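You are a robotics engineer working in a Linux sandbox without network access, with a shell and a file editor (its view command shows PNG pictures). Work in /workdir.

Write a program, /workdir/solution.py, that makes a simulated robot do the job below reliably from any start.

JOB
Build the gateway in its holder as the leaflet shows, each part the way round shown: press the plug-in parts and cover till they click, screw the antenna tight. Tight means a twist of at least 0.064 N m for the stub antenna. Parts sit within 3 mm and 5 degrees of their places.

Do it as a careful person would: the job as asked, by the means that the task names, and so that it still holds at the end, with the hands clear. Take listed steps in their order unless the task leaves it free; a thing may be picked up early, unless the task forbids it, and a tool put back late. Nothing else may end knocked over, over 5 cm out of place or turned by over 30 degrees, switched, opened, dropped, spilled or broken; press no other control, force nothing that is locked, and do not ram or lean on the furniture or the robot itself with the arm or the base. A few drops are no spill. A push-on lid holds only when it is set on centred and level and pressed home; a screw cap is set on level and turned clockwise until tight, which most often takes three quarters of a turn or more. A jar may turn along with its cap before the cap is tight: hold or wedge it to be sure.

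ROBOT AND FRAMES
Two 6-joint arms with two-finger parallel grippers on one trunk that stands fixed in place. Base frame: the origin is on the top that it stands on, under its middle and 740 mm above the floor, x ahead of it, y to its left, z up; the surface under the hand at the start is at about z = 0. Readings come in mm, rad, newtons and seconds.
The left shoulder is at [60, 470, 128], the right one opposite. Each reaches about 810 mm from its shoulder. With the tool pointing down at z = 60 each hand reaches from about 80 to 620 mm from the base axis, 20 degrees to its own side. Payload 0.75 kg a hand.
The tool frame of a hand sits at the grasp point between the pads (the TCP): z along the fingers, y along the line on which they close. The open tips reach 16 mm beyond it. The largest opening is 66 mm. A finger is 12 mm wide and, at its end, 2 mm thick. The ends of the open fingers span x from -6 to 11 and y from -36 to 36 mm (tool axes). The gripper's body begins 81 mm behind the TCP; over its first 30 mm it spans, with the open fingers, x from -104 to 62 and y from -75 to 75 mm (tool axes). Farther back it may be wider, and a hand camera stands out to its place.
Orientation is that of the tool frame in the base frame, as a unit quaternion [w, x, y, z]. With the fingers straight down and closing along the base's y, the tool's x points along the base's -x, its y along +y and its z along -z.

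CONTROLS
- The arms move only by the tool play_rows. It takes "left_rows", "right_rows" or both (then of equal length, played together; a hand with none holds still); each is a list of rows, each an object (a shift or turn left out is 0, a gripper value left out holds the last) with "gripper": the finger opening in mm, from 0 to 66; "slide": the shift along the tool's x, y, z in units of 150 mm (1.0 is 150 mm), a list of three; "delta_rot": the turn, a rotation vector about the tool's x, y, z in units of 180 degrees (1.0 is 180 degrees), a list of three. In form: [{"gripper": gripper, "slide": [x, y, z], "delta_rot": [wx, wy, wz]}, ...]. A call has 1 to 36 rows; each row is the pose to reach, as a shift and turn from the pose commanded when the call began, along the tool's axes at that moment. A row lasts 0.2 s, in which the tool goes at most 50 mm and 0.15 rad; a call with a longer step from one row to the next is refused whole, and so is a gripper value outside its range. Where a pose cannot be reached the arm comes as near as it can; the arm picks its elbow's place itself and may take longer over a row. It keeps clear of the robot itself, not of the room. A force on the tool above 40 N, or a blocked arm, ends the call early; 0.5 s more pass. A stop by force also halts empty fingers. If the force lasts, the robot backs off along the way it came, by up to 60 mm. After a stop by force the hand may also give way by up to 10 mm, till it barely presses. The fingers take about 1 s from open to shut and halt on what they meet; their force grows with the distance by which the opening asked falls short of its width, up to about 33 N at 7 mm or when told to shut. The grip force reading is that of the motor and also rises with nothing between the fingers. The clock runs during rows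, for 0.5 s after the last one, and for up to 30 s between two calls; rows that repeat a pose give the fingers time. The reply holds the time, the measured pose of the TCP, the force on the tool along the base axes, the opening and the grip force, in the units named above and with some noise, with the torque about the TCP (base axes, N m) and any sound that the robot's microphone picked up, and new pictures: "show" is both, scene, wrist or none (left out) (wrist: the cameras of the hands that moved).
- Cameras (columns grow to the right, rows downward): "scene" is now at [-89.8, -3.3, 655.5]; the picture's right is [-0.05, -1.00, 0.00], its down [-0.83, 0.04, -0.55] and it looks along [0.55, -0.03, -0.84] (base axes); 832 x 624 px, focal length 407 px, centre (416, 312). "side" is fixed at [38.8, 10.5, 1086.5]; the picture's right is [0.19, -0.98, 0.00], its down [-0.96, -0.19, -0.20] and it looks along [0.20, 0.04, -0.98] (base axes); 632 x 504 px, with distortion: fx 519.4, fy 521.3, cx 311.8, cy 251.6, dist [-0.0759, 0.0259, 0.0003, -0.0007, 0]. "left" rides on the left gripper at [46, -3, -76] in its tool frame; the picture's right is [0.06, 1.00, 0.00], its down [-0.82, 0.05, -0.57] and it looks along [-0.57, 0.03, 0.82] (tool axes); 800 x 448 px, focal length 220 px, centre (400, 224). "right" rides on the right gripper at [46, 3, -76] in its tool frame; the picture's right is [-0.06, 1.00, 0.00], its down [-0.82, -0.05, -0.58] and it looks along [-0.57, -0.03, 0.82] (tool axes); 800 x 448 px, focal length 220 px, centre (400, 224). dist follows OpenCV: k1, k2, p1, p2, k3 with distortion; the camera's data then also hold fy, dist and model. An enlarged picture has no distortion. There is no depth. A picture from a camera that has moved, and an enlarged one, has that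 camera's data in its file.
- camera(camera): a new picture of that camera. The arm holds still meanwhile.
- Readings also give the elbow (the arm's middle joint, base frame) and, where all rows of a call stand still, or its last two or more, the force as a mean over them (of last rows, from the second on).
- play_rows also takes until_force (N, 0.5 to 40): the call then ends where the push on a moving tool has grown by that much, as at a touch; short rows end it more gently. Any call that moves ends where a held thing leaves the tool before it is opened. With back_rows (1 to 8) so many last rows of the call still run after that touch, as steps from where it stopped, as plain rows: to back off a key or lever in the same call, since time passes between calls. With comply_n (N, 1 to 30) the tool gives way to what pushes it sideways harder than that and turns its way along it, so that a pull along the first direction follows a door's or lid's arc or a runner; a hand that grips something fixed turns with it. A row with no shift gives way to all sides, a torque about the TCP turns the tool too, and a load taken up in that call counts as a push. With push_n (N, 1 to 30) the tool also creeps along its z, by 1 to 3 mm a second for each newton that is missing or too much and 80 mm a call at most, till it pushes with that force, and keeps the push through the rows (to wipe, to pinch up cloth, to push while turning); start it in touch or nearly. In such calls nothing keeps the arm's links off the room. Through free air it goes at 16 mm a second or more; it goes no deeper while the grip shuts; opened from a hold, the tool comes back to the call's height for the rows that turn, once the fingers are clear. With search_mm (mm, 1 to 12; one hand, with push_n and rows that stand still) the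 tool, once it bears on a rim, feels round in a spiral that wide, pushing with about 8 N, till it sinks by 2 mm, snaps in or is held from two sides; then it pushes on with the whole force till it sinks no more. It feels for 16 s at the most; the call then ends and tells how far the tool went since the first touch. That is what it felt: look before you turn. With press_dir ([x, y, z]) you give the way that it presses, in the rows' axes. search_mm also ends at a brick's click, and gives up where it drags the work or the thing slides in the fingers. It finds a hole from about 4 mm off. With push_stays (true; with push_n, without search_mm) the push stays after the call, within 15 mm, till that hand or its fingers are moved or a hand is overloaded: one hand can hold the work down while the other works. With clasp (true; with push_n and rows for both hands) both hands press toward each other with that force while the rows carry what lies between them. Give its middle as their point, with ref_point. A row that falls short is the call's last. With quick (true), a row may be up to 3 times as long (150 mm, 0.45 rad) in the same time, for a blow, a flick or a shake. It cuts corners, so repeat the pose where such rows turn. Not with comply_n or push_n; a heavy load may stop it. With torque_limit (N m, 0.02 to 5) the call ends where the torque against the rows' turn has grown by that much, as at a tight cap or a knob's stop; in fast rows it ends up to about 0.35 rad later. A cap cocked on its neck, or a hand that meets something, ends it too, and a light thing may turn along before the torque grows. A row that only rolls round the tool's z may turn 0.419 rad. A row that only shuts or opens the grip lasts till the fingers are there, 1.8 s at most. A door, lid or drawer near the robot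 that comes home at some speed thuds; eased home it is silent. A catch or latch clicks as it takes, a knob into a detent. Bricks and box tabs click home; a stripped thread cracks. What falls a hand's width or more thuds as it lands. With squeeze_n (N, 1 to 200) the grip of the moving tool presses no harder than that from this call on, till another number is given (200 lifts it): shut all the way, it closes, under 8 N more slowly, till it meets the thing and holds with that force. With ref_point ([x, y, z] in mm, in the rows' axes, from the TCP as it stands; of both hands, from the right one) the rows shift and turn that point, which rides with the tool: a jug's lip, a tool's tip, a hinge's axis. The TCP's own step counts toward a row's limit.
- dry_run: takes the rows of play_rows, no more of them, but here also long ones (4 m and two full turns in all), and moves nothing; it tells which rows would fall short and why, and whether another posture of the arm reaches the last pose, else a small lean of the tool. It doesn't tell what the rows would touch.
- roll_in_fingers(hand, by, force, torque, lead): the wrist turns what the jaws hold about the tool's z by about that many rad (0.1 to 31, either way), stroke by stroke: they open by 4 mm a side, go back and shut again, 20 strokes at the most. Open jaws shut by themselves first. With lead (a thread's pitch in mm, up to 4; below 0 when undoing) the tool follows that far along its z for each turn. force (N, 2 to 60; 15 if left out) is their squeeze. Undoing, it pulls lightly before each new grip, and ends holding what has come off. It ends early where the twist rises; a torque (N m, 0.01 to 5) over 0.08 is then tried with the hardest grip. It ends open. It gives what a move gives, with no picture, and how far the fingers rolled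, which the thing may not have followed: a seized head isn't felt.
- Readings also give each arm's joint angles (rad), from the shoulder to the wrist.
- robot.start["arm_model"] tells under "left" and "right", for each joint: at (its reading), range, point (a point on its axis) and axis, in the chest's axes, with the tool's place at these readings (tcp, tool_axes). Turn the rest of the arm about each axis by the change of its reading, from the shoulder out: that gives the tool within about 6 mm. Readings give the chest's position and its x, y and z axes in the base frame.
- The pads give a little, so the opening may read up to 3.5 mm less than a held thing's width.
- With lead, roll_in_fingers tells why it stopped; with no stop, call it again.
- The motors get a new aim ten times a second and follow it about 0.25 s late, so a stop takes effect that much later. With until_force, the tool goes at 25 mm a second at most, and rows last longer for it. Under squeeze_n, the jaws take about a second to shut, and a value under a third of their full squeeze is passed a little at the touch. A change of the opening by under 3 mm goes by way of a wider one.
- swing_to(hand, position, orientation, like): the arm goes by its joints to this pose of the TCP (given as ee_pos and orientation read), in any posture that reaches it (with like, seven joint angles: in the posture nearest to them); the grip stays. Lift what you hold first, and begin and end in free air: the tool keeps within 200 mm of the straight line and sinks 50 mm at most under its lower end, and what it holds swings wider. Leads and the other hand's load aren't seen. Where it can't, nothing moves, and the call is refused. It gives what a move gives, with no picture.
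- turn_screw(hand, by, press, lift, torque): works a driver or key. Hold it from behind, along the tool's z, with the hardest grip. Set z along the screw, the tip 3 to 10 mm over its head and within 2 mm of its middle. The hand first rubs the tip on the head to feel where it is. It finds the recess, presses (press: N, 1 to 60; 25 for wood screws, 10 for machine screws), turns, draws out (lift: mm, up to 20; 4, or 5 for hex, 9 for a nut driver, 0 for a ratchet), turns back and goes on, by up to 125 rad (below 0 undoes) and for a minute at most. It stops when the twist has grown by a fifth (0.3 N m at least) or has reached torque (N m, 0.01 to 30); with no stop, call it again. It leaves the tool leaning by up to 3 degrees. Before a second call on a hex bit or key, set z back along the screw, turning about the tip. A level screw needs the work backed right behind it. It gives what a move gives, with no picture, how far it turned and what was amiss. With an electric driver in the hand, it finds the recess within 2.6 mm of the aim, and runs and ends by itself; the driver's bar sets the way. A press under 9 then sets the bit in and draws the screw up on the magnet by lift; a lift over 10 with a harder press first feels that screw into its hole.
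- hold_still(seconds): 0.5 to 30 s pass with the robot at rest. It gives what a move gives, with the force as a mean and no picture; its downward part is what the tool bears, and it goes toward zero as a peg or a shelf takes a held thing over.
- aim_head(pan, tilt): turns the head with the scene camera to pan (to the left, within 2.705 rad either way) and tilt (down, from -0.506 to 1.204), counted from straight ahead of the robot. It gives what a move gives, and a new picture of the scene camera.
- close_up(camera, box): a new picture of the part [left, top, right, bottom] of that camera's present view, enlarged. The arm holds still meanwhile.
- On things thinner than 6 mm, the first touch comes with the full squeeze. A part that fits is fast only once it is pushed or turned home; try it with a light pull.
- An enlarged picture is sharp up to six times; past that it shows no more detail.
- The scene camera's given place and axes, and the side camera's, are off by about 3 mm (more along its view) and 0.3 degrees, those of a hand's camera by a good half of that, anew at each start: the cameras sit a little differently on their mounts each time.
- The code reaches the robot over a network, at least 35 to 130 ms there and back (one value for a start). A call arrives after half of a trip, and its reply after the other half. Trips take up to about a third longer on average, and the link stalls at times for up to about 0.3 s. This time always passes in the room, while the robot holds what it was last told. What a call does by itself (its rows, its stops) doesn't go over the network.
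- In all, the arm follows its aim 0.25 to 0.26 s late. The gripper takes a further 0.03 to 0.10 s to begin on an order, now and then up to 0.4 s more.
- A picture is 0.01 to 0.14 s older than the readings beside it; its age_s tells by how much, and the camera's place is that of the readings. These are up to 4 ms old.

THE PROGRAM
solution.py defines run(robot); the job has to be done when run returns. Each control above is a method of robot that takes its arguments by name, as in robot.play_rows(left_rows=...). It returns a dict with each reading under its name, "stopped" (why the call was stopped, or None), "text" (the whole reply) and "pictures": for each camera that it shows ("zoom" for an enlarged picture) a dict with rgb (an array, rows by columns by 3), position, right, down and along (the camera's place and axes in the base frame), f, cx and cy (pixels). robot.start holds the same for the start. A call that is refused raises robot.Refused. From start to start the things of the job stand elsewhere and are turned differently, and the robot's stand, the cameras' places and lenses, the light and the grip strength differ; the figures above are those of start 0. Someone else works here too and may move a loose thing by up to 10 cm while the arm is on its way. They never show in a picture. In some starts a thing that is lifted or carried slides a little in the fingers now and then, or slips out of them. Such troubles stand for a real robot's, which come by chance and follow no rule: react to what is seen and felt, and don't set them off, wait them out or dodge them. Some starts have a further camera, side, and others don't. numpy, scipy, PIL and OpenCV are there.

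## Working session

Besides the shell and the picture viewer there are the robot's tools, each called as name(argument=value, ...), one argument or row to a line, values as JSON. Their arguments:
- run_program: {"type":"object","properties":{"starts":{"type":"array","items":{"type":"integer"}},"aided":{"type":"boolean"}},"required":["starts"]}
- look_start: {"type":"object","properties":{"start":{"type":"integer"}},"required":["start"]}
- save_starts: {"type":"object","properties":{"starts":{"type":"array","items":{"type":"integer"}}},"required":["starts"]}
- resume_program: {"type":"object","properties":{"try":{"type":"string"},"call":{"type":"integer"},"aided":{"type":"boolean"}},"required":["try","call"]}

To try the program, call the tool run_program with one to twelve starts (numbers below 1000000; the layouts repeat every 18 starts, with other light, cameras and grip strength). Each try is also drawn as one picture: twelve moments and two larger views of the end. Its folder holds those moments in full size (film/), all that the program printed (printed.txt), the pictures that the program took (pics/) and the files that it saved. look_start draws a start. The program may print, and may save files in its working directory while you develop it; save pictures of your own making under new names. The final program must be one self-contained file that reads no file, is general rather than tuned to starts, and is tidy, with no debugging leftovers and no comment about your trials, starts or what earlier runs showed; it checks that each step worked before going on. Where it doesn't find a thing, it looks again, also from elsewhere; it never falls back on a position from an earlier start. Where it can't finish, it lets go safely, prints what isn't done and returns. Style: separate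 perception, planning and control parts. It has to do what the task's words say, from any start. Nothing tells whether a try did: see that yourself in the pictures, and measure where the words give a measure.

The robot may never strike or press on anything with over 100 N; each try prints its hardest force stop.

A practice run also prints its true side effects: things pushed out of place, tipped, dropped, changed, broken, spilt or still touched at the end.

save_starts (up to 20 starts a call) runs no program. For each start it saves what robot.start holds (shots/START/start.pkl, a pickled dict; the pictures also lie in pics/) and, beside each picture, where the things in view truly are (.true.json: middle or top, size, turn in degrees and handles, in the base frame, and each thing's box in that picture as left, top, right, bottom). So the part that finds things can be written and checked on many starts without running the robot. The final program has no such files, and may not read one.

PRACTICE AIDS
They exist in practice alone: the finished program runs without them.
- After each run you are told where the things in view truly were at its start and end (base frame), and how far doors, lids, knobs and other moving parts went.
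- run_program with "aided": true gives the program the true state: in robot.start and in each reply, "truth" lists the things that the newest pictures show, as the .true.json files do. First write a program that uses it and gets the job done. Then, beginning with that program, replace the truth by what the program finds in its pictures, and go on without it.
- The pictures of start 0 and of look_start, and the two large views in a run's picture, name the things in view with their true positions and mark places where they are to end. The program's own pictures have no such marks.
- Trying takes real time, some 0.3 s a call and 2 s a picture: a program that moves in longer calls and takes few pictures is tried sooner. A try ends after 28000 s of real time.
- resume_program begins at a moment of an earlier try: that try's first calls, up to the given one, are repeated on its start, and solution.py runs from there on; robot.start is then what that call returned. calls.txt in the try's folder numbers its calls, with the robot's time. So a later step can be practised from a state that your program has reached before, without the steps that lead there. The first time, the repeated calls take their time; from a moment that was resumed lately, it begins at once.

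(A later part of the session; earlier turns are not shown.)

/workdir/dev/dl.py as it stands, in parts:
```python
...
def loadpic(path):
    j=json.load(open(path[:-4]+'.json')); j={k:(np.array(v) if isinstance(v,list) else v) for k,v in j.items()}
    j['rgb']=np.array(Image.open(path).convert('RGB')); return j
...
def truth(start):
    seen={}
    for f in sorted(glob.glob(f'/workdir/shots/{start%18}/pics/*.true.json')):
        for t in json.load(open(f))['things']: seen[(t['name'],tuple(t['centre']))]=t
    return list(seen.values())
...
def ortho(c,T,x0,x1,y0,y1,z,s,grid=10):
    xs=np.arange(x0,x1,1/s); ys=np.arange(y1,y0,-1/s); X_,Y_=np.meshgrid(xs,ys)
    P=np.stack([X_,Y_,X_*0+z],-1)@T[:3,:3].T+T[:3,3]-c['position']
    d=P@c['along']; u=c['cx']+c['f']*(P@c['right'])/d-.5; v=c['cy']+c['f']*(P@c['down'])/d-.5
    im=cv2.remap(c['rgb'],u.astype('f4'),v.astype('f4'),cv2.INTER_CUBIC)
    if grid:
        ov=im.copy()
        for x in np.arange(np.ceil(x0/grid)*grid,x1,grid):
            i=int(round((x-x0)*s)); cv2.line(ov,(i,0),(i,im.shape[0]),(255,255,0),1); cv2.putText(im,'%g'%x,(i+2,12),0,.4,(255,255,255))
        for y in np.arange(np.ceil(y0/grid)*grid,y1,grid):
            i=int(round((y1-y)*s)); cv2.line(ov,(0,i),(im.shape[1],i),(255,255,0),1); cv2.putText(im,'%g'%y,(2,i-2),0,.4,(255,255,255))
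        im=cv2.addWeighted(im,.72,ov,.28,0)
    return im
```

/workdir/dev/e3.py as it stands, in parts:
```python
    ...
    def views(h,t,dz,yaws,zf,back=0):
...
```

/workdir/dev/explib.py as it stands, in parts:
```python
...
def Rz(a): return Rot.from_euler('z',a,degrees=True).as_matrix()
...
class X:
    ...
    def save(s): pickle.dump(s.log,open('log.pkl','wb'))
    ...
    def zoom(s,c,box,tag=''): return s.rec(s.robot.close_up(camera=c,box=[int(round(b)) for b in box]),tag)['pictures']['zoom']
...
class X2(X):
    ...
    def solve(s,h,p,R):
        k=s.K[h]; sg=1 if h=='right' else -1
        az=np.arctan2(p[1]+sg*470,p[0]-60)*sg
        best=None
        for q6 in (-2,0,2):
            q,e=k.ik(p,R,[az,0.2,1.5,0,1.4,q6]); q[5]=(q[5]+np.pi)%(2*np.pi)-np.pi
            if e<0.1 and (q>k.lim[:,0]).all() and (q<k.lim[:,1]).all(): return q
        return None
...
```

View /workdir/view/a.png

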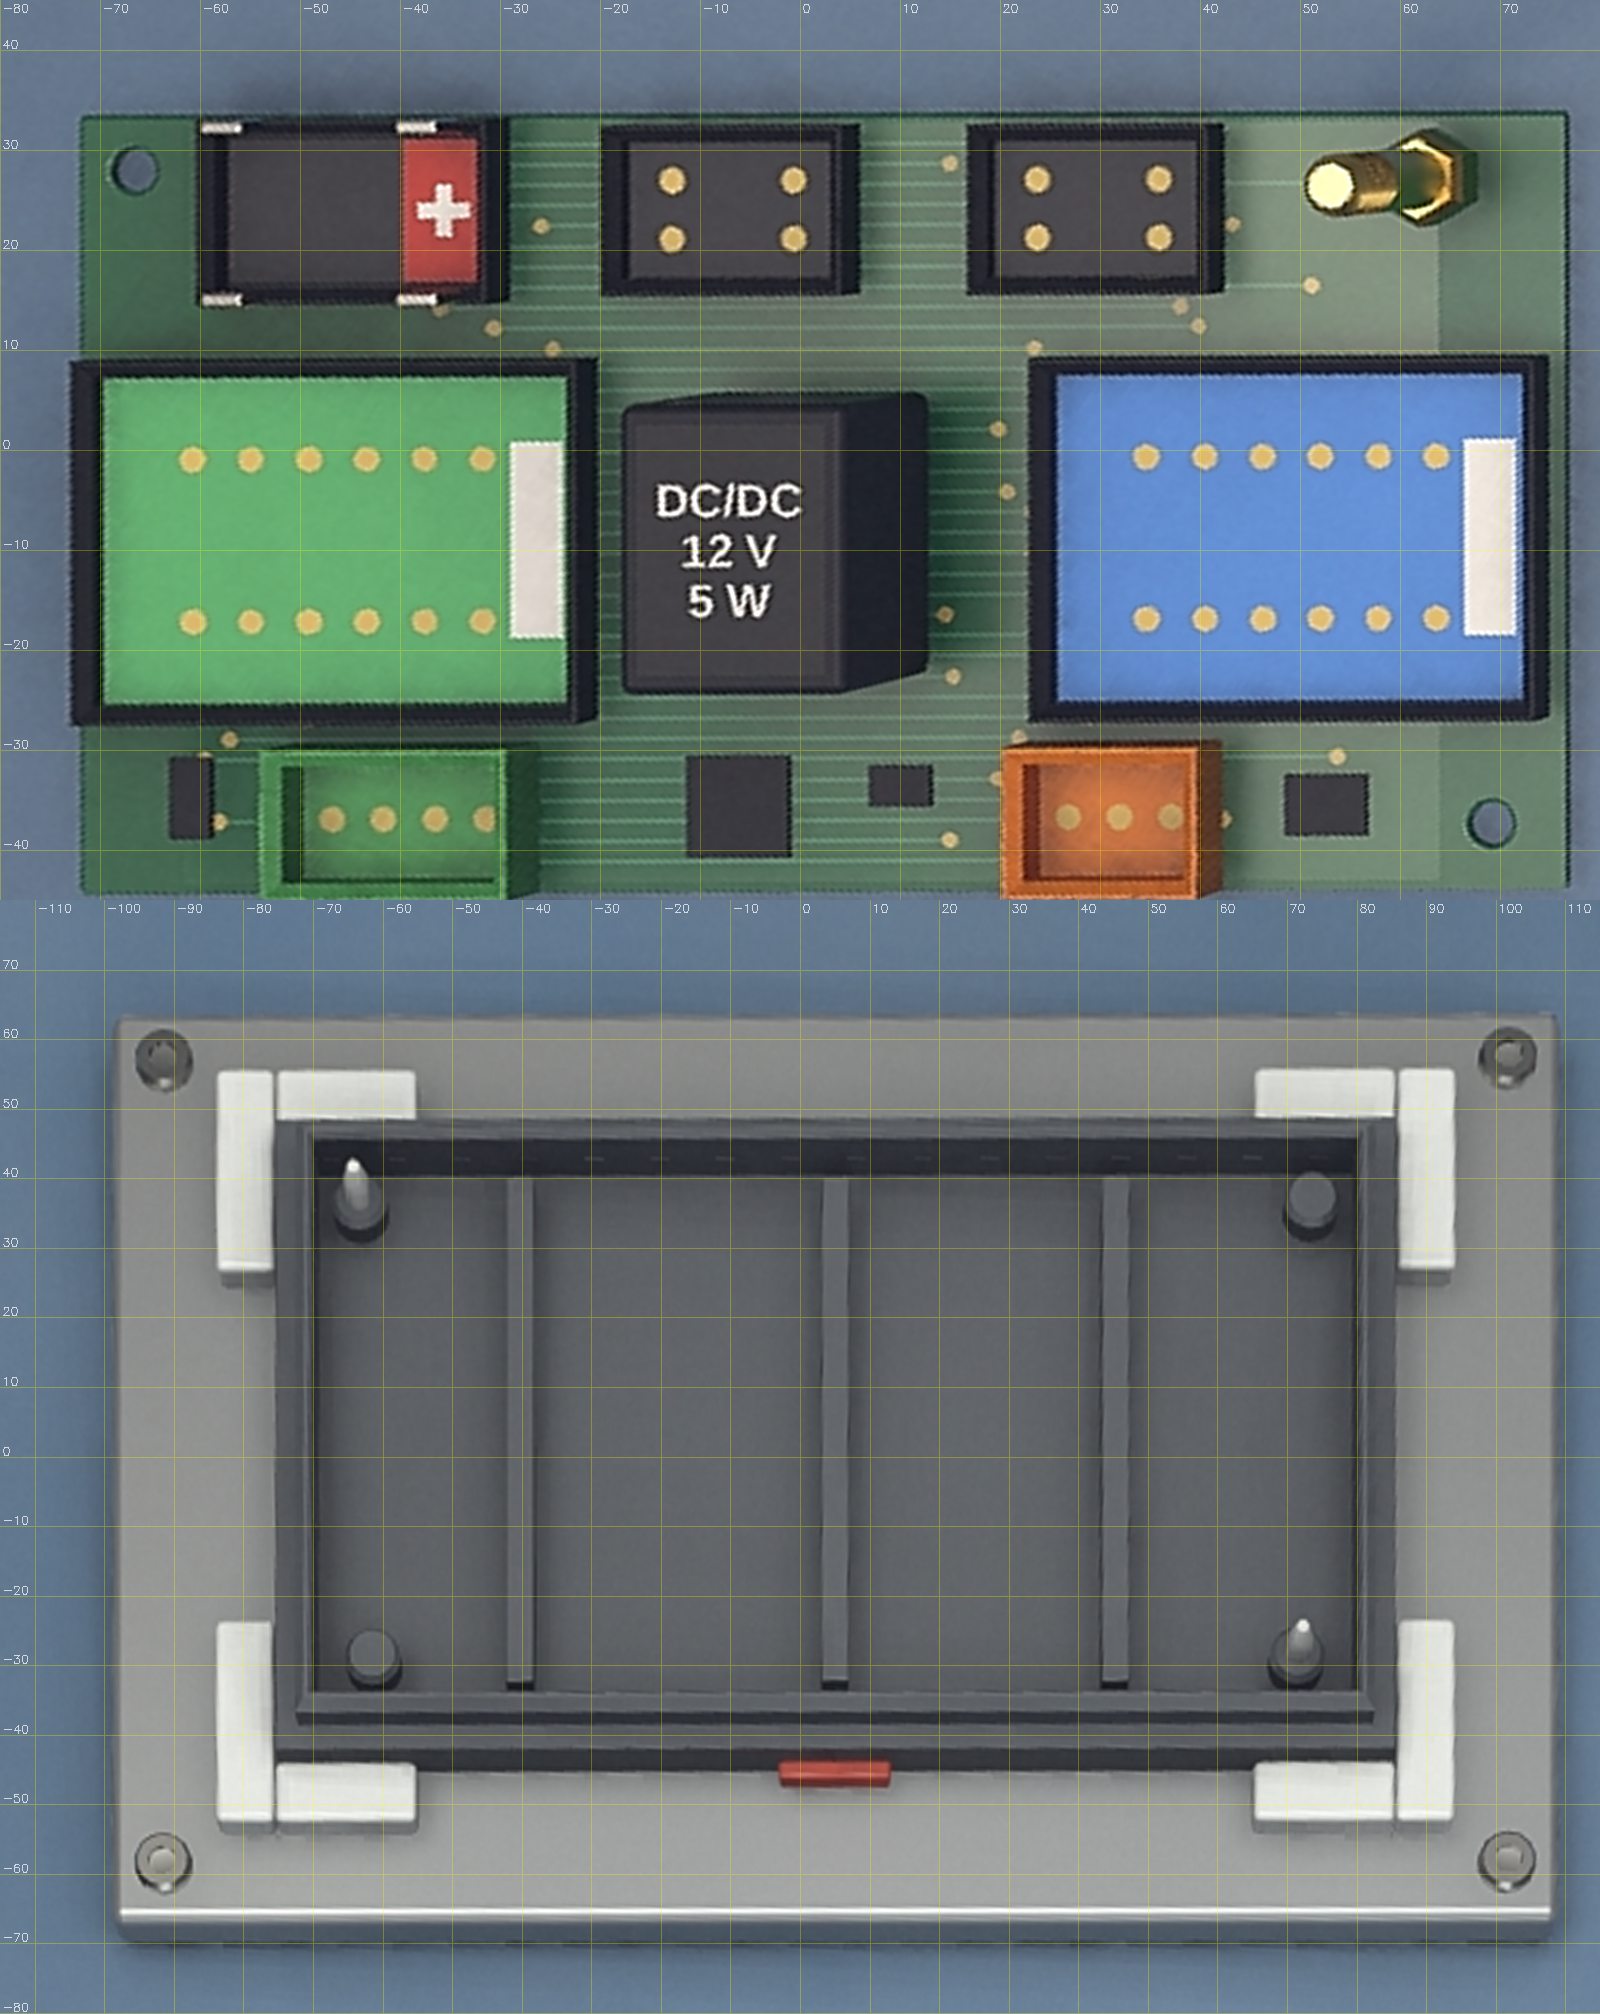

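```bash
mkdir -p /workdir/src; cd /workdir/src; cat > a_geometry.py <<'EOF'
"""Builds the gateway shown on the leaflet with a two-armed robot.

Parts of this file: geometry, shape models, perception, planning, control, and the job itself.
Lengths are in mm. A pose is a 4 x 4 matrix.
"""
import itertools
import math
import re

import cv2
import numpy as np
from scipy.spatial.transform import Rotation

# ======================================================================================
# Geometry
# ======================================================================================

UP = np.array([0.0, 0.0, 1.0])


def turn(vector):
    """Rotation matrix of a rotation vector (rad)."""
    return cv2.Rodrigues(np.asarray(vector, float).reshape(3, 1))[0]


def turn_vector(matrix):
    return Rotation.from_matrix(matrix[:3, :3]).as_rotvec()


def pose(rotation=None, position=(0, 0, 0)):
    result = np.eye(4)
    if rotation is not None:
        result[:3, :3] = rotation[:3, :3]
    result[:3, 3] = position
    return result


def shift(x=0.0, y=0.0, z=0.0):
    return pose(None, (x, y, z))


def about(axis, degrees):
    return pose(turn(np.eye(3)["xyz".index(axis)] * math.radians(degrees)))


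def inverse(p):
    return pose(p[:3, :3].T, -p[:3, :3].T @ p[:3, 3])


def apply(p, points):
    return np.asarray(points, float) @ p[:3, :3].T + p[:3, 3]


def difference(a, b):
    """Shift and turn, along the common frame's axes, that lead from pose b to pose a."""
    return np.r_[a[:3, 3] - b[:3, 3], turn_vector(a[:3, :3] @ b[:3, :3].T)]


def nudged(p, step):
    """Pose p after a shift and a turn about its own origin, along the common frame's axes."""
    return pose(turn(step[3:]) @ p[:3, :3], p[:3, 3] + step[:3])


def apart(a, b):
    """Distance (mm) and angle (degrees) between two poses."""
    step = difference(a, b)
    return float(np.linalg.norm(step[:3])), math.degrees(np.linalg.norm(step[3:]))


def heading(vector):
    return math.degrees(math.atan2(vector[1], vector[0]))


def lean(vector):
    """Angle in degrees between a unit vector and the vertical."""
    return math.degrees(math.acos(np.clip(vector[2], -1, 1)))


def unit(vectors):
    return vectors / np.maximum(np.linalg.norm(vectors, axis=-1, keepdims=True), 1e-9)


EOF
cat > b_model.py <<'EOF'
# ======================================================================================
# Shape models
# ======================================================================================


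def rectangle(x, y, length, width, corner=0.0):
    a, b = length / 2, width / 2
    points = [(a, -b), (a, b), (-a, b), (-a, -b)]
    if corner:
        c = corner
        points = [(a, c - b), (a, b - c), (a - c, b), (c - a, b), (-a, b - c), (-a, c - b), (c - a, -b), (a - c, -b)]
    return np.array(points) + (x, y)


def circle(x, y, diameter, sides=12):
    angles = (np.arange(sides) + 0.5) * 2 * math.pi / sides
    radius = diameter / (1 + math.cos(math.pi / sides))
    return np.c_[np.cos(angles), np.sin(angles)] * radius + (x, y)


class Solid:
    """A convex body made of stacked rings of corners, each running counter-clockwise."""

    def __init__(self, rings, colour, trust, creases, place):
        rings = np.array([apply(place, ring) for ring in rings])
        following = np.roll(rings, -1, axis=1)
        sides = unit(np.cross(following[:-1] - rings[:-1], rings[1:] - rings[:-1])).reshape(-1, 3)
        self.normals = np.vstack([sides, place[:3, 2], -place[:3, 2]])
        anchors = np.vstack([rings[:-1].reshape(-1, 3), rings[-1, 0], rings[0, 0]])
        self.offsets = np.sum(self.normals * anchors, axis=1)
        self.corners = rings.reshape(-1, 3)
        self.colour, self.trust, self.creases = colour, trust, creases
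        self.flat = np.linalg.norm(rings[-1, 0] - rings[0, 0]) < 0.1
        if self.flat:
            self.edges = np.stack([rings[-1], following[-1]], axis=1)
        else:
            self.edges = np.concatenate([np.stack([rings, following], axis=2).reshape(-1, 2, 3),
                                         np.stack([rings[:-1], rings[1:]], axis=2).reshape(-1, 2, 3)])


class Model:
    """A thing as a set of coloured solids. A solid's trust weighs its edges in a fit."""

    def __init__(self):
        self.solids = []

    def stack(self, levels, colour, trust=1.0, creases=True, place=np.eye(4)):
        rings = [np.c_[outline, np.full(len(outline), z)] for outline, z in levels]
        self.solids.append(Solid(rings, colour, trust, creases, place))

    def prism(self, outline, bottom, top, colour, **options):
        self.stack([(outline, bottom), (outline, top)], colour, **options)

    def block(self, x, y, length, width, bottom, top, colour, bevel=0.0, **options):
        if not bevel:
            self.prism(rectangle(x, y, length, width), bottom, top, colour, **options)
            return
        outer = rectangle(x, y, length, width, bevel)
        inner = rectangle(x, y, length - 2 * bevel, width - 2 * bevel, bevel / 3)
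        self.stack([(inner, bottom), (outer, bottom + bevel), (outer, top - bevel), (inner, top)], colour, **options)

    def mark(self, outline, z, colour, layer=1, **options):
        self.prism(outline, z, z + 0.01 * layer, colour, **options)

    def rim(self, x, y, length, width, wall, bottom, top, colour, **options):
        """Four walls round an opening of the given length and width."""
        for side in (-1, 1):
            self.block(x + side * (length + wall) / 2, y, wall, width + 2 * wall, bottom, top, colour, **options)
            self.block(x, y + side * (width + wall) / 2, length, wall, bottom, top, colour, **options)

    @property
    def corners(self):
        return np.vstack([solid.corners for solid in self.solids])


EOF
cat > d_fit.py <<'EOF'
# ======================================================================================
# Perception: pictures, and fitting models to them
# ======================================================================================


class View:
    """A picture and the pose of its camera (x right, y down, z along the view)."""

    def __init__(self, picture, camera_pose=None):
        self.rgb = np.ascontiguousarray(picture["rgb"], np.uint8)
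        self.smooth = cv2.GaussianBlur(self.rgb.astype(np.float32), (0, 0), 0.9)
        self.focal, self.middle = float(picture["f"]), np.array([picture["cx"], picture["cy"]], float)
        self.size = np.array(self.rgb.shape[1::-1])
        axes = np.array([picture["right"], picture["down"], picture["along"]], float).T
        self.told = pose(Rotation.from_matrix(axes).as_matrix(), picture["position"])
        self.pose = self.told if camera_pose is None else camera_pose

    def pixels(self, local):
        return local[..., :2] / np.maximum(local[..., 2:], 1.0) * self.focal + self.middle

    def project(self, points):
        return self.pixels(apply(inverse(self.pose), points))

    def rays(self, pixels):
        """Directions in the camera's frame, one unit deep."""
        flat = (np.asarray(pixels, float) - self.middle) / self.focal
        return np.concatenate([flat, np.ones_like(flat[..., :1])], axis=-1)

    def on_level(self, pixels, z):
        """Where the rays through these pixels meet a level plane."""
        rays = self.rays(pixels) @ self.pose[:3, :3].T
        return self.pose[:3, 3] + rays * (z - self.pose[2, 3]) / np.minimum(rays[..., 2:], -1e-3)

    def shows(self, pixels, margin=0):
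        return np.all((pixels > margin) & (pixels < self.size - margin), axis=-1)

    def sample(self, pixels):
        grid = (pixels - 0.5).astype(np.float32)
        return cv2.remap(self.smooth, grid[..., 0], grid[..., 1], cv2.INTER_LINEAR, borderMode=cv2.BORDER_REPLICATE)


class Hits:
    """What the rays through some pixels meet first among things, given as (model, pose) pairs."""

    def __init__(self, view, things, pixels, up=UP):
        count = len(pixels)
        self.depth = np.full(count, np.inf)
        self.thing, self.solid = np.full(count, -1), np.full(count, -1)
        self.colour, self.normal = np.full((count, 3), np.nan), np.zeros((count, 3))
        rays = view.rays(pixels)
        for number, (model, place) in enumerate(things):
            local = inverse(view.pose) @ place
            eye = inverse(local)[:3, 3]
            directions = rays @ local[:3, :3]
            for index, solid in enumerate(model.solids):
                corners = apply(local, solid.corners)
                if corners[:, 2].max() < 1:
                    continue
                chosen = np.arange(count)
                if corners[:, 2].min() > 1:
                    outline = view.pixels(corners)
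                    low, high = outline.min(0), outline.max(0)
                    chosen = np.flatnonzero((pixels[:, 0] >= low[0]) & (pixels[:, 0] <= high[0])
                                            & (pixels[:, 1] >= low[1]) & (pixels[:, 1] <= high[1]))
                if not len(chosen):
                    continue
                slope = directions[chosen] @ solid.normals.T + 1e-12
                reach = (solid.offsets - solid.normals @ eye) / slope
                entries = np.where(slope < 0, reach, -np.inf)
                face, entry = entries.argmax(1), entries.max(1)
                hit = (entry < np.where(slope > 0, reach, np.inf).min(1)) & (entry > 0) & (entry < self.depth[chosen])
                chosen = chosen[hit]
                self.depth[chosen], self.thing[chosen], self.solid[chosen] = entry[hit], number, index
                self.normal[chosen] = solid.normals[face[hit]] @ place[:3, :3].T
                self.colour[chosen] = np.nan if solid.colour is None else solid.colour
        self.colour *= (0.68 + 0.32 * np.clip(self.normal @ up, 0, 1))[:, None]


def tones(colours):
    """Two hue coordinates and a lightly weighted brightness, which change little with the light."""
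    logs = np.log(np.asarray(colours, np.float32) + 14)
    red, green, blue = logs[..., 0], logs[..., 1], logs[..., 2]
    return np.stack([red - green, (red + green) / 2 - blue, (red + green + blue) / 6], axis=-1)


class Edges:
    """Points on the edges of a model that a view should show, with the colours on their two sides."""

    def __init__(self, view, model, place, others=(), spacing=7.0, up=UP):
        self.view = view
        local = inverse(view.pose) @ place
        ends = np.concatenate([solid.edges for solid in model.solids])
        owner = np.concatenate([np.full(len(solid.edges), i) for i, solid in enumerate(model.solids)])
        trust = np.array([solid.trust for solid in model.solids])[owner]
        flat = view.pixels(apply(local, ends))
        lengths = np.minimum(np.linalg.norm(flat[:, 1] - flat[:, 0], axis=1), 2000)
        counts = np.where((lengths > 1.2) & (trust > 0), np.ceil(lengths / spacing), 0).astype(int)
        edge = np.repeat(np.arange(len(ends)), counts)
        share = (np.arange(len(edge)) - np.repeat(np.cumsum(counts) - counts, counts) + 0.5) / counts[edge]
        points = ends[edge, 0] + share[:, None] * (ends[edge, 1] - ends[edge, 0])
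        seen = apply(local, points)
        keep = view.shows(view.pixels(seen), 4) & (seen[:, 2] > 20)
        edge, points, seen = edge[keep], points[keep], seen[keep]
        across = unit(flat[edge, 1] - flat[edge, 0])[:, ::-1] * (1, -1)
        pixels, n = view.pixels(seen), len(edge)
        things = [(model, place)] + list(others)
        hits = Hits(view, things, np.vstack([pixels - 0.05 * across, pixels + 0.05 * across,
                                             pixels - 1.8 * across, pixels + 1.8 * across]), up)
        depth, solid, thing = (a.reshape(4, n) for a in (hits.depth, hits.solid, hits.thing))
        colour, normal = hits.colour.reshape(4, n, 3), hits.normal.reshape(4, n, 3)
        own = (thing[:2] == 0) & (solid[:2] == owner[edge])
        visible = own.any(0) & (depth[:2].min(0) > seen[:, 2] - 0.4)
        visible &= ~((thing[2:] > 0) & (depth[2:] < seen[:, 2] - 1)).any(0)
        known = ~np.isnan(colour[..., 0])
        plain = np.nan_to_num(colour, nan=0.0)
        sharp = (np.abs(plain[0] - plain[1]).max(1) > 8) | (known[0] != known[1])
        contrast = np.linalg.norm(plain[3] - plain[2], axis=1)
        outline = known[2] != known[3]
        inside = own.all(0)
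        creases = np.array([solid.creases for solid in model.solids])[owner[edge]]
        keep = visible & sharp & (outline | (contrast > 25)) & (creases | ~inside)
        keep &= ~inside | (np.sum(normal[0] * normal[1], axis=1) < 0.85)
        self.points, self.across, self.edge = points[keep], across[keep], edge[keep]
        self.sides = colour[2:, keep]
        self.weight = (trust[edge] * np.minimum(lengths[edge] / counts[edge] / spacing, 1)
                       * np.where(inside, 0.3, 1.0))[keep]

    def search(self, place, reach):
        """Looks across each edge for the step in colour that suits it. Gives places and strengths."""
        pixels = self.view.project(apply(place, self.points))
        steps = np.arange(-reach - 3, reach + 4)
        lines = pixels[:, None] + steps[None, :, None] * self.across[:, None]
        along = 1.2 * self.across[:, None, ::-1] * (1, -1)
        profile = (self.view.sample(lines - along) + self.view.sample(lines + along)) / 2
        slope = profile[:, 3:-1] - profile[:, 1:-3]
        steepness = np.linalg.norm(slope, axis=2)
        left, middle, right = steepness[:, :-2], steepness[:, 1:-1], steepness[:, 2:]
        before, after = tones(profile[:, :-6]), tones(profile[:, 6:])
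        first, second = tones(self.sides[0])[:, None], tones(self.sides[1])[:, None]
        expected = np.where(np.isnan(second), after, second) - np.where(np.isnan(first), before, first)
        suits = np.clip(np.sum(unit(expected) * unit(after - before), axis=2), 0, 1) ** 2
        likeness = np.exp(-np.nan_to_num(np.sum((before - first) ** 2, axis=2)) / 1.2
                          - np.nan_to_num(np.sum((after - second) ** 2, axis=2)) / 1.2)
        strength = suits * likeness * middle ** 2 / (middle ** 2 + 14 ** 2)
        strength *= (middle >= left) & (middle > right) & self.view.shows(lines[:, 3:-3], 2)
        best = np.argmax(strength * np.exp(-0.5 * (steps[3:-3] / (reach + 1)) ** 2), axis=1)
        pick = np.arange(len(best)), best
        fraction = 0.5 * (left[pick] - right[pick]) / np.minimum(left[pick] - 2 * middle[pick] + right[pick], -1e-6)
        found = pixels + (steps[3:-3][best] + np.clip(fraction, -0.5, 0.5))[:, None] * self.across
        return found, strength[pick]

    def misfit(self, place, found):
        """How far each found edge lies from the model's (pixels), and its change with the pose."""
        view = self.view
        world = apply(place, self.points)
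        local = apply(inverse(view.pose), world)
        gradient = np.c_[self.across, -np.sum(self.across * local[:, :2], axis=1) / local[:, 2]]
        gradient = (gradient * view.focal / local[:, 2:]) @ view.pose[:3, :3].T
        return (np.sum((found - view.pixels(local)) * self.across, axis=1),
                np.c_[gradient, np.cross(world - place[:3, 3], gradient)])


def stiffness(millimetres, degrees, axes=np.eye(3)):
    """Weights that tie a fit to its prior pose, from the doubt along and about three axes."""
    doubt = np.r_[np.broadcast_to(millimetres, 3), np.radians(np.broadcast_to(degrees, 3))]
    frame = np.kron(np.eye(2), axes[:3, :3])
    return frame @ np.diag(doubt ** -2.0) @ frame.T


class Fit:
    """The pose at which a model's edges best match those in some views.

    score is the share of the model's visible edges that were found where they should be.
    """

    def __init__(self, model, sights, start, weights, reaches=(12, 7, 4, 3), prior=None, up=UP, spacing=7.0):
        self.pose, self.score, self.support, self.certainty = start, 0.0, 0.0, weights
        prior = start if prior is None else prior
        for reach in reaches:
            edges = [Edges(view, model, self.pose, others, spacing, up) for view, others in sights]
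            edges = [e for e in edges if len(e.points) > 3]
            if not edges:
                self.score = 0.0
                return
            weight = np.concatenate([e.weight for e in edges])
            for _ in range(2):
                matches = [e.search(self.pose, reach) for e in edges]
                strength = np.concatenate([match[1] for match in matches])
                for width in (1.0, 0.6, 0.35, 0.3):
                    parts = [e.misfit(self.pose, match[0]) for e, match in zip(edges, matches)]
                    misfit, change = (np.concatenate(part) for part in zip(*parts))
                    trust = 0.5 * weight * strength / (1 + (misfit / (width * (reach + 1))) ** 2) ** 2
                    self.certainty = change.T @ (change * trust[:, None]) + weights
                    pull = change.T @ (trust * misfit) + weights @ difference(prior, self.pose)
                    self.pose = nudged(self.pose, np.linalg.solve(self.certainty, pull))
            self.support = float(np.sum(weight * np.minimum(strength / 0.35, 1) * np.exp(-(misfit / 1.8) ** 2)))
            self.score = self.support / float(weight.sum())

    def doubt(self):
        """Standard errors of the position (mm) and of the turn (degrees), at their worst."""
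        spread = np.linalg.inv(self.certainty)
        return (math.sqrt(np.linalg.eigvalsh(spread[:3, :3])[-1]),
                math.degrees(math.sqrt(np.linalg.eigvalsh(spread[3:, 3:])[-1])))


EOF
cd ../dev; cat > pm.py <<'EOF'
# parametric models for measuring
import sys; sys.path.insert(0,'/workdir/dev')
from dl import *
for f in ('a_geometry','b_model','d_fit'): exec(open(f'/workdir/src/{f}.py').read())
PCB=(75,135,95); BLACK=(32,32,40); CHAR=(62,60,66); GOLD=(225,190,115); WHITE=(222,218,215)
GPAD=(95,175,112); BPAD=(95,140,215); GREEN=(75,155,80); ORANGE=(205,110,55); RED=(190,65,60); YEL=(210,172,60); PURP=(105,65,155)
def board(p):
    m=Model(); t=p['t']
    m.block(0,0,p['L'],p['W'],0,t,PCB,trust=.5,creases=False)
    for k,col in(('g',GPAD),('b',BPAD)):
        x,y=p[k+'x'],p['my']
        m.rim(x,y,p['ml'],p['mw'],p['mwall'],t,p['mh'],BLACK)
        m.mark(rectangle(x,y,p['ml'],p['mw']),p['fz'],col,trust=0)
        m.mark(rectangle(x+p['wx'],y,p['wl'],p['ww']),p['fz'],WHITE,2)
        for i in range(6):
            for s in(-1,1): m.mark(circle(x+(i-2.5)*p['dp'],y+s*p['dy'],p['dd'],8),p['fz'],GOLD,2)
    for k in('r1','r2'):
        x,y=p[k+'x'],p['ry']
        m.rim(x,y,p['rl'],p['rw'],p['rwall'],t,p['rh'],BLACK)
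        m.mark(rectangle(x,y,p['rl'],p['rw']),p['fz'],CHAR,trust=0)
        for a in(-1,1):
            for b in(-1,1): m.mark(circle(x+a*p['rdx'],y+b*p['rdy'],p['dd'],8),p['fz'],GOLD,2)
    x,y=p['cx'],p['cy']
    m.rim(x,y,p['cl'],p['cw'],p['cwall'],t,p['ch'],BLACK)
    m.mark(rectangle(x,y,p['cl'],p['cw']),p['fz'],CHAR,trust=0)
    m.mark(rectangle(p['redx'],y,p['redl'],p['redw']),p['fz'],RED,2)
    for k,n,col in(('s',4,GREEN),('p',3,ORANGE)):
        x,y=p[k+'x'],p['ty']
        m.rim(x,y,p[k+'l'],p['tw'],p['twall'],t,p['th'],col)
        m.mark(rectangle(x,y,p[k+'l'],p['tw']),p['fz'],col,trust=0)
        for i in range(n): m.mark(circle(x+(i-(n-1)/2)*p['tp'],y,p['dd'],8),p['fz'],(185,160,85),2)
    m.block(p['Dx'],p['Dy'],p['Dl'],p['Dw'],t,p['Dh'],(58,56,62),bevel=p['Db'],creases=False)
    for k in 'ABCE': m.block(p[k+'x'],p[k+'y'],p[k+'l'],p[k+'w'],t,p['chip'],CHAR,creases=False)
    for k in('h1','h2'): m.mark(circle(p[k+'x'],p[k+'y'],p['hd']),t,None)
    m.prism(circle(p['ax'],p['ay'],p['ad']),t,p['ah'],(150,125,50),creases=False)
    return m
PB=dict(t=1.6,L=147,W=77,gx=-48,bx=46.2,my=-3.6,ml=46.8,mw=32.8,mwall=1.6,mh=5.6,fz=1.7,wx=19.6,wl=5.2,ww=19.3,dp=5.73,dy=8,dd=2.6,
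 r1x=-9,r2x=27,ry=29,rl=20.8,rw=13.8,rwall=1.5,rh=5.6,rdx=6,rdy=2.9,cx=-46.5,cy=29,cl=25.8,cw=15,cwall=1.5,ch=5.6,redx=-37.6,redl=7.6,redw=14.4,
 sx=-41,px=29.2,ty=-31.1,sl=21,pl=16,tw=11.8,twall=1.5,th=7.6,tp=5.08,Dx=-1,Dy=-3.6,Dl=22,Dw=28,Dh=21.6,Db=.6,
 Ax=-8.2,Ay=-29.8,Al=10,Aw=10,Bx=7.8,By=-27.9,Bl=6,Bw=4,Cx=49.8,Cy=-29.8,Cl=8,Cw=6,Ex=-62.4,Ey=-29,El=4,Ew=8,chip=2.6,
 h1x=-68,h1y=33,h2x=66,h2y=-31.6,hd=4.8,ax=60,ay=32,ad=6,ah=32)
def overlay(view,m,T,others=(),scale=1,crop=False,spacing=3):
    e=Edges(view,m,T,others,spacing); im=view.rgb.copy()
    if scale!=1: im=cv2.resize(im,None,fx=scale,fy=scale,interpolation=cv2.INTER_CUBIC)
    if len(e.points)==0: return im
    u=view.project(apply(T,e.points)); f,s=e.search(T,3); r,_=e.misfit(T,f)
    for a,ss,rr in zip(u,s,r):
        cv2.circle(im,tuple(np.round((a*scale-.5)*16).astype(int)),8,(0,255,255) if ss>.15 and abs(rr)<1.5 else (255,0,255),-1,cv2.LINE_AA,4)
    if crop:
        lo=np.maximum((u.min(0)-15)*scale,0).astype(int); hi=((u.max(0)+15)*scale).astype(int); im=im[lo[1]:hi[1],lo[0]:hi[0]]
    return im
def tile(ims,out,W=1600):
    rows=[];cur=[];w=0
    for im in ims:
        if w+im.shape[1]>W and cur: rows.append(cur);cur=[];w=0
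        cur.append(im); w+=im.shape[1]
    rows.append(cur); H=sum(max(i.shape[0] for i in r) for r in rows)
    S=np.zeros((H,max(sum(i.shape[1] for i in r) for r in rows),3),np.uint8); y=0
    for r in rows:
        x=0
        for im in r: S[y:y+im.shape[0],x:x+im.shape[1]]=im; x+=im.shape[1]
        y+=max(i.shape[0] for i in r)
    Image.fromarray(S).save(out)
def coarse(view,m,T,rad=60,others=(),step=4):
    """shift search by template"""
    u=view.project(apply(T,m.corners)); lo=np.maximum(u.min(0)-4,0); hi=np.minimum(u.max(0)+4,view.size)
    lo=(lo//step).astype(int); hi=(hi//step).astype(int)
    xs,ys=np.meshgrid(np.arange(lo[0],hi[0]),np.arange(lo[1],hi[1]))
    h=Hits(view,[(m,T)]+list(others),(np.c_[xs.ravel(),ys.ravel()]+.5)*step)
    mask=((h.thing==0)&~np.isnan(h.colour[:,0])).reshape(xs.shape).astype('f4')
    t=tones(np.nan_to_num(h.colour)).reshape(*xs.shape,3)
    im=tones(cv2.resize(view.rgb,None,fx=1/step,fy=1/step,interpolation=cv2.INTER_AREA))
    r=rad//step; im=cv2.copyMakeBorder(im,r,r,r,r,cv2.BORDER_REPLICATE)[lo[1]:hi[1]+2*r,lo[0]:hi[0]+2*r]
    c=cv2.matchTemplate(im,t,cv2.TM_SQDIFF,mask=np.dstack([mask]*3)); j,i=np.unravel_index(c.argmin(),c.shape)
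    d=np.array([i-r,j-r])*step
    cen=(lo+hi)/2*step; a=unit(view.rays(cen)); b=unit(view.rays(cen+d))
    return view.pose@pose(turn(np.cross(a,b)))@inverse(view.pose)@T
def bundle(build,p,data,fixed=(),iters=4,reach=3,sig=1.0):
    """data: list of [view,T,others,weights or None]; refines p and the poses"""
    keys=[k for k in p if k not in fixed]; p=dict(p); p0=dict(p)
    for it in range(iters):
        m=build(p); ends=np.concatenate([s.edges for s in m.solids])
        dE=[]
        for k in keys:
            q=dict(p); q[k]+=1e-3; dE.append((np.concatenate([s.edges for s in build(q).solids])-ends)/1e-3)
        dE=np.array(dE); A=np.eye(len(keys))/sig**2; b=np.array([p0[k]-p[k] for k in keys])/sig**2; sc=[]
        for d in data:
            v,T,oth=d[:3]; W=stiffness(50,20) if len(d)<4 else d[3]; T0=T if len(d)<5 else d[4]
            f=Fit(m,[(v,oth)],T,W,(reach+1,reach),prior=T0); d[1]=T=f.pose; sc.append(f.score)
            e=Edges(v,m,T,oth,5); fo,s=e.search(T,reach); r,J=e.misfit(T,fo)
            w=e.weight*s/(1+(r/(.5*reach))**2)**2
            a0,a1=ends[e.edge,0],ends[e.edge,1]; sh=(np.linalg.norm(e.points-a0,axis=1)/np.linalg.norm(a1-a0,axis=1))[None,:,None]
            dP=dE[:,e.edge,0]*(1-sh)+dE[:,e.edge,1]*sh
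            G=np.einsum('kni,ni->nk',dP@T[:3,:3].T,J[:,:3])
            H=np.linalg.inv(J.T@(J*w[:,None])+W); B=G.T@(J*w[:,None])
            A+=G.T@(G*w[:,None])-B@H@B.T; b+=G.T@(w*r)-B@H@(J.T@(w*r)+W@difference(T0,T))
        dx=np.linalg.solve(A,b)
        for k,x in zip(keys,dx): p[k]+=x
        print(it,'score',np.round(np.mean(sc),3),np.round(min(sc),2),'step',np.abs(dx).max().round(2))
    sd=np.sqrt(np.diag(np.linalg.inv(A)))
    print(', '.join(f'{k}={p[k]:.2f}'+(f'(±{s:.2f})' if s>.06 else '') for k,s in zip(keys,sd)))
    return p
EOF
cat > t3.py <<'EOF'
from pm import *
import time
m=board(PB); data=[]; ims=[]
for st,run,nums in((0,'006_start0',(4,19,22,26,29,33,36)),(11,'006_start11',None)):
    t=[t for t in truth(st) if t['name']=='main board'][0]
    fs=sorted(glob.glob(f'../runs/{run}/pics/*zoom.png')); fs=[fs[0]]+fs[11:17]
    for f in fs:
        v=View(loadpic(f)); T=shift(*t['centre'][:2])@about('z',t['yaw'])
        t0=time.time(); T1=coarse(v,m,T,80); t1=time.time()
        ft=Fit(m,[(v,[])],T1,stiffness(15,5),(16,10,6,4,3))
        print(f,round(ft.score,2),difference(ft.pose,T)*[1,1,1,57.3,57.3,57.3],round(t1-t0,2),round(time.time()-t1,2))
        if ft.score>.4: data.append([v,ft.pose,[]])
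p=bundle(board,PB,data,fixed=('L','t','bx','my','fz'),iters=6)
pickle.dump((p,data),open('board.pkl','wb'))
m=board(p)
tile([overlay(d[0],m,d[1],scale=1.5,crop=True) for d in (data[2],data[4],data[9],data[11])],'../view/a.png')
EOF
python3 t3.py
```

```text
../runs/006_start0/pics/004_zoom.png 0.77 [ 0.76 -3.36 -8.54  0.92 -0.71 -0.14] 0.04 0.14
../runs/006_start0/pics/019_zoom.png 0.73 [ -4.49 -15.18   2.26  -2.3   -0.37   1.83] 0.02 0.13
../runs/006_start0/pics/022_zoom.png 0.73 [ -5.67 -13.7    2.56  -2.25  -0.6    1.8 ] 0.01 0.12
../runs/006_start0/pics/026_zoom.png 0.67 [ -7.76 -13.86   3.38  -2.58  -0.71   1.74] 0.01 0.12
../runs/006_start0/pics/029_zoom.png 0.76 [ -9.34 -16.11   3.15  -2.02  -0.59   1.84] 0.02 0.13
../runs/006_start0/pics/033_zoom.png 0.77 [ -7.83 -17.68   2.38  -1.3   -0.7    1.9 ] 0.01 0.12
../runs/006_start0/pics/036_zoom.png 0.77 [ -5.62 -17.18   2.7   -1.93  -0.46   1.82] 0.02 0.12
../runs/006_start11/pics/004_zoom.png 0.8 [-6.47  0.9   3.36  1.56  0.32  0.11] 0.02 0.12
../runs/006_start11/pics/018_zoom.png 0.69 [13.88  9.14 -1.57  2.83 -1.15 -2.04] 0.01 0.12
../runs/006_start11/pics/022_zoom.png 0.68 [11.54  7.38 -1.51  1.97 -1.72 -2.08] 0.02 0.12
../runs/006_start11/pics/025_zoom.png 0.71 [12.19  5.14 -2.02  1.43 -1.63 -2.14] 0.02 0.12
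../runs/006_start11/pics/028_zoom.png 0.62 [14.67  3.55 -1.4   1.44 -2.14 -2.04] 0.01 0.12
../runs/006_start11/pics/032_zoom.png 0.75 [16.72  4.7  -1.02  2.09 -1.77 -2.03] 0.02 0.12
../runs/006_start11/pics/035_zoom.png 0.69 [16.25  7.2  -0.8   2.49 -1.6  -2.09] 0.02 0.12
0 score 0.724 0.62 step 1.7
1 score 0.8 0.71 step 1.36
2 score 0.792 0.69 step 1.35
3 score 0.804 0.7 step 1.35
4 score 0.791 0.69 step 1.34
5 score 0.802 0.71 step 1.34
W=76.91(±0.07), gx=-48.01, ml=46.46, mw=32.37, mwall=2.04, mh=3.35, wx=19.73, wl=5.34, ww=19.43, dp=5.72, dy=8.03, dd=2.41, r1x=-8.88, r2x=27.17, ry=28.94, rl=20.50, rw=13.45, rwall=1.83, rh=3.90(±0.07), rdx=6.01, rdy=2.89, cx=-46.01, cy=29.08, cl=25.48(±0.07), cw=14.91(±0.07), cwall=2.01, ch=3.86(±0.11), redx=-37.38, redl=8.21(±0.07), redw=14.17(±0.10), sx=-40.91, px=29.17, ty=-31.14, sl=20.77(±0.13), pl=15.47(±0.11), tw=11.22(±0.10), twall=1.85, th=7.00(±0.08), tp=5.08, Dx=-0.85, Dy=-3.07, Dl=22.08(±0.08), Dw=28.02(±0.09), Dh=20.07(±0.14), Db=0.66(±0.12), Ax=-8.20(±1.00), Ay=-29.80(±1.00), Al=10.00(±1.00), Aw=10.00(±1.00), Bx=7.80(±1.00), By=-27.90(±1.00), Bl=6.00(±1.00), Bw=4.00(±1.00), Cx=49.80(±1.00), Cy=-29.80(±1.00), Cl=8.00(±1.00), Cw=6.00(±1.00), Ex=-62.40(±1.00), Ey=-29.00(±1.00), El=4.00(±1.00), Ew=8.00(±1.00), chip=2.60(±1.00), h1x=-68.40(±0.11), h1y=32.86(±0.10), h2x=65.10(±0.11), h2y=-31.78(±0.11), hd=4.32(±0.10), ax=60.07(±0.07), ay=31.95(±0.07), ad=5.70(±0.09), ah=29.14(±0.20)
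```

View /workdir/view/a.png

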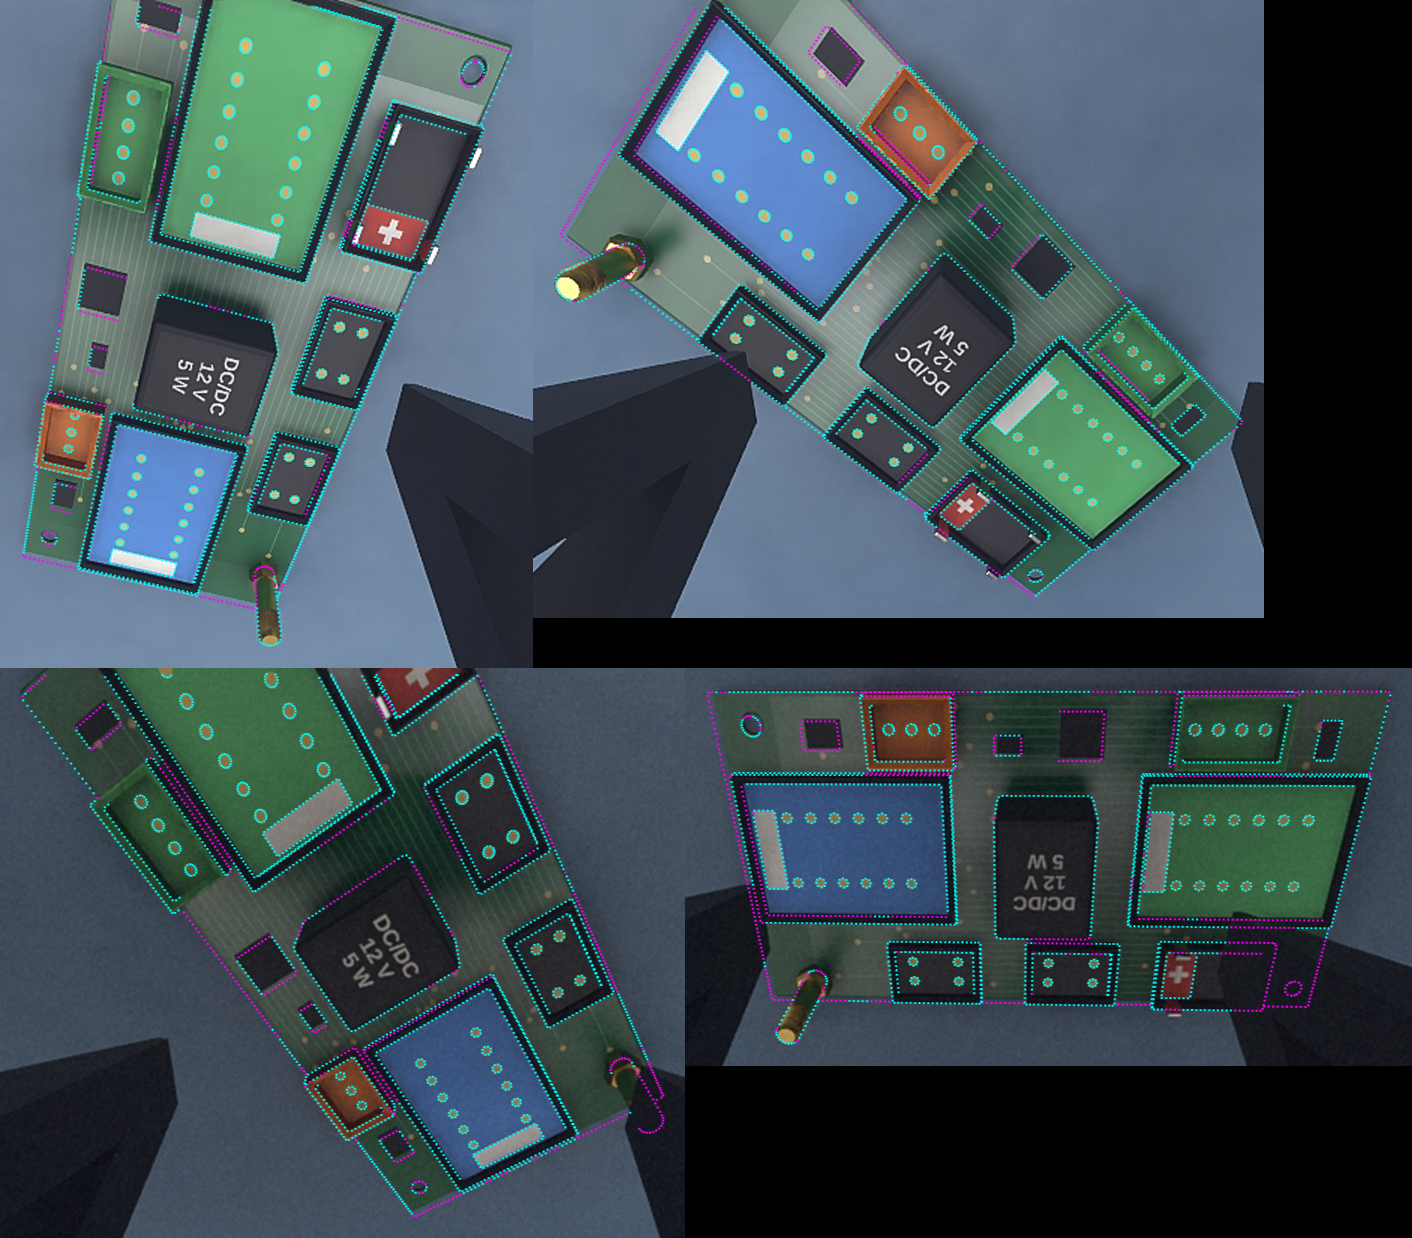

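```bash
cd /workdir/dev; cat > t2.py <<'EOF'
from pm import *
c=loadpic('../runs/006_start0/pics/010_zoom.png')
a=ortho(c,Tof(Rz(9),[366,261,0]),-100,100,-55,55,17,8)
c=loadpic('../runs/006_start0/pics/082_zoom.png')
b=cv2.resize(c['rgb'][90:290,230:530],None,fx=2.6,fy=2.6,interpolation=cv2.INTER_CUBIC)
c=loadpic('../runs/004_start0/t02.png'.replace('t02','pics/006_zoom'))
d=cv2.resize(c['rgb'][190:410,230:530],None,fx=2.6,fy=2.6,interpolation=cv2.INTER_CUBIC)
c=loadpic('../runs/006_start11/pics/010_zoom.png')
e=c['rgb']
c=loadpic('../runs/006_start11/pics/014_zoom.png')
tile([a,b,d,e[60:560,:800],c['rgb'][60:560,:800]],'../view/a.png')
EOF
python3 t2.py
```

```text
(no output)
```

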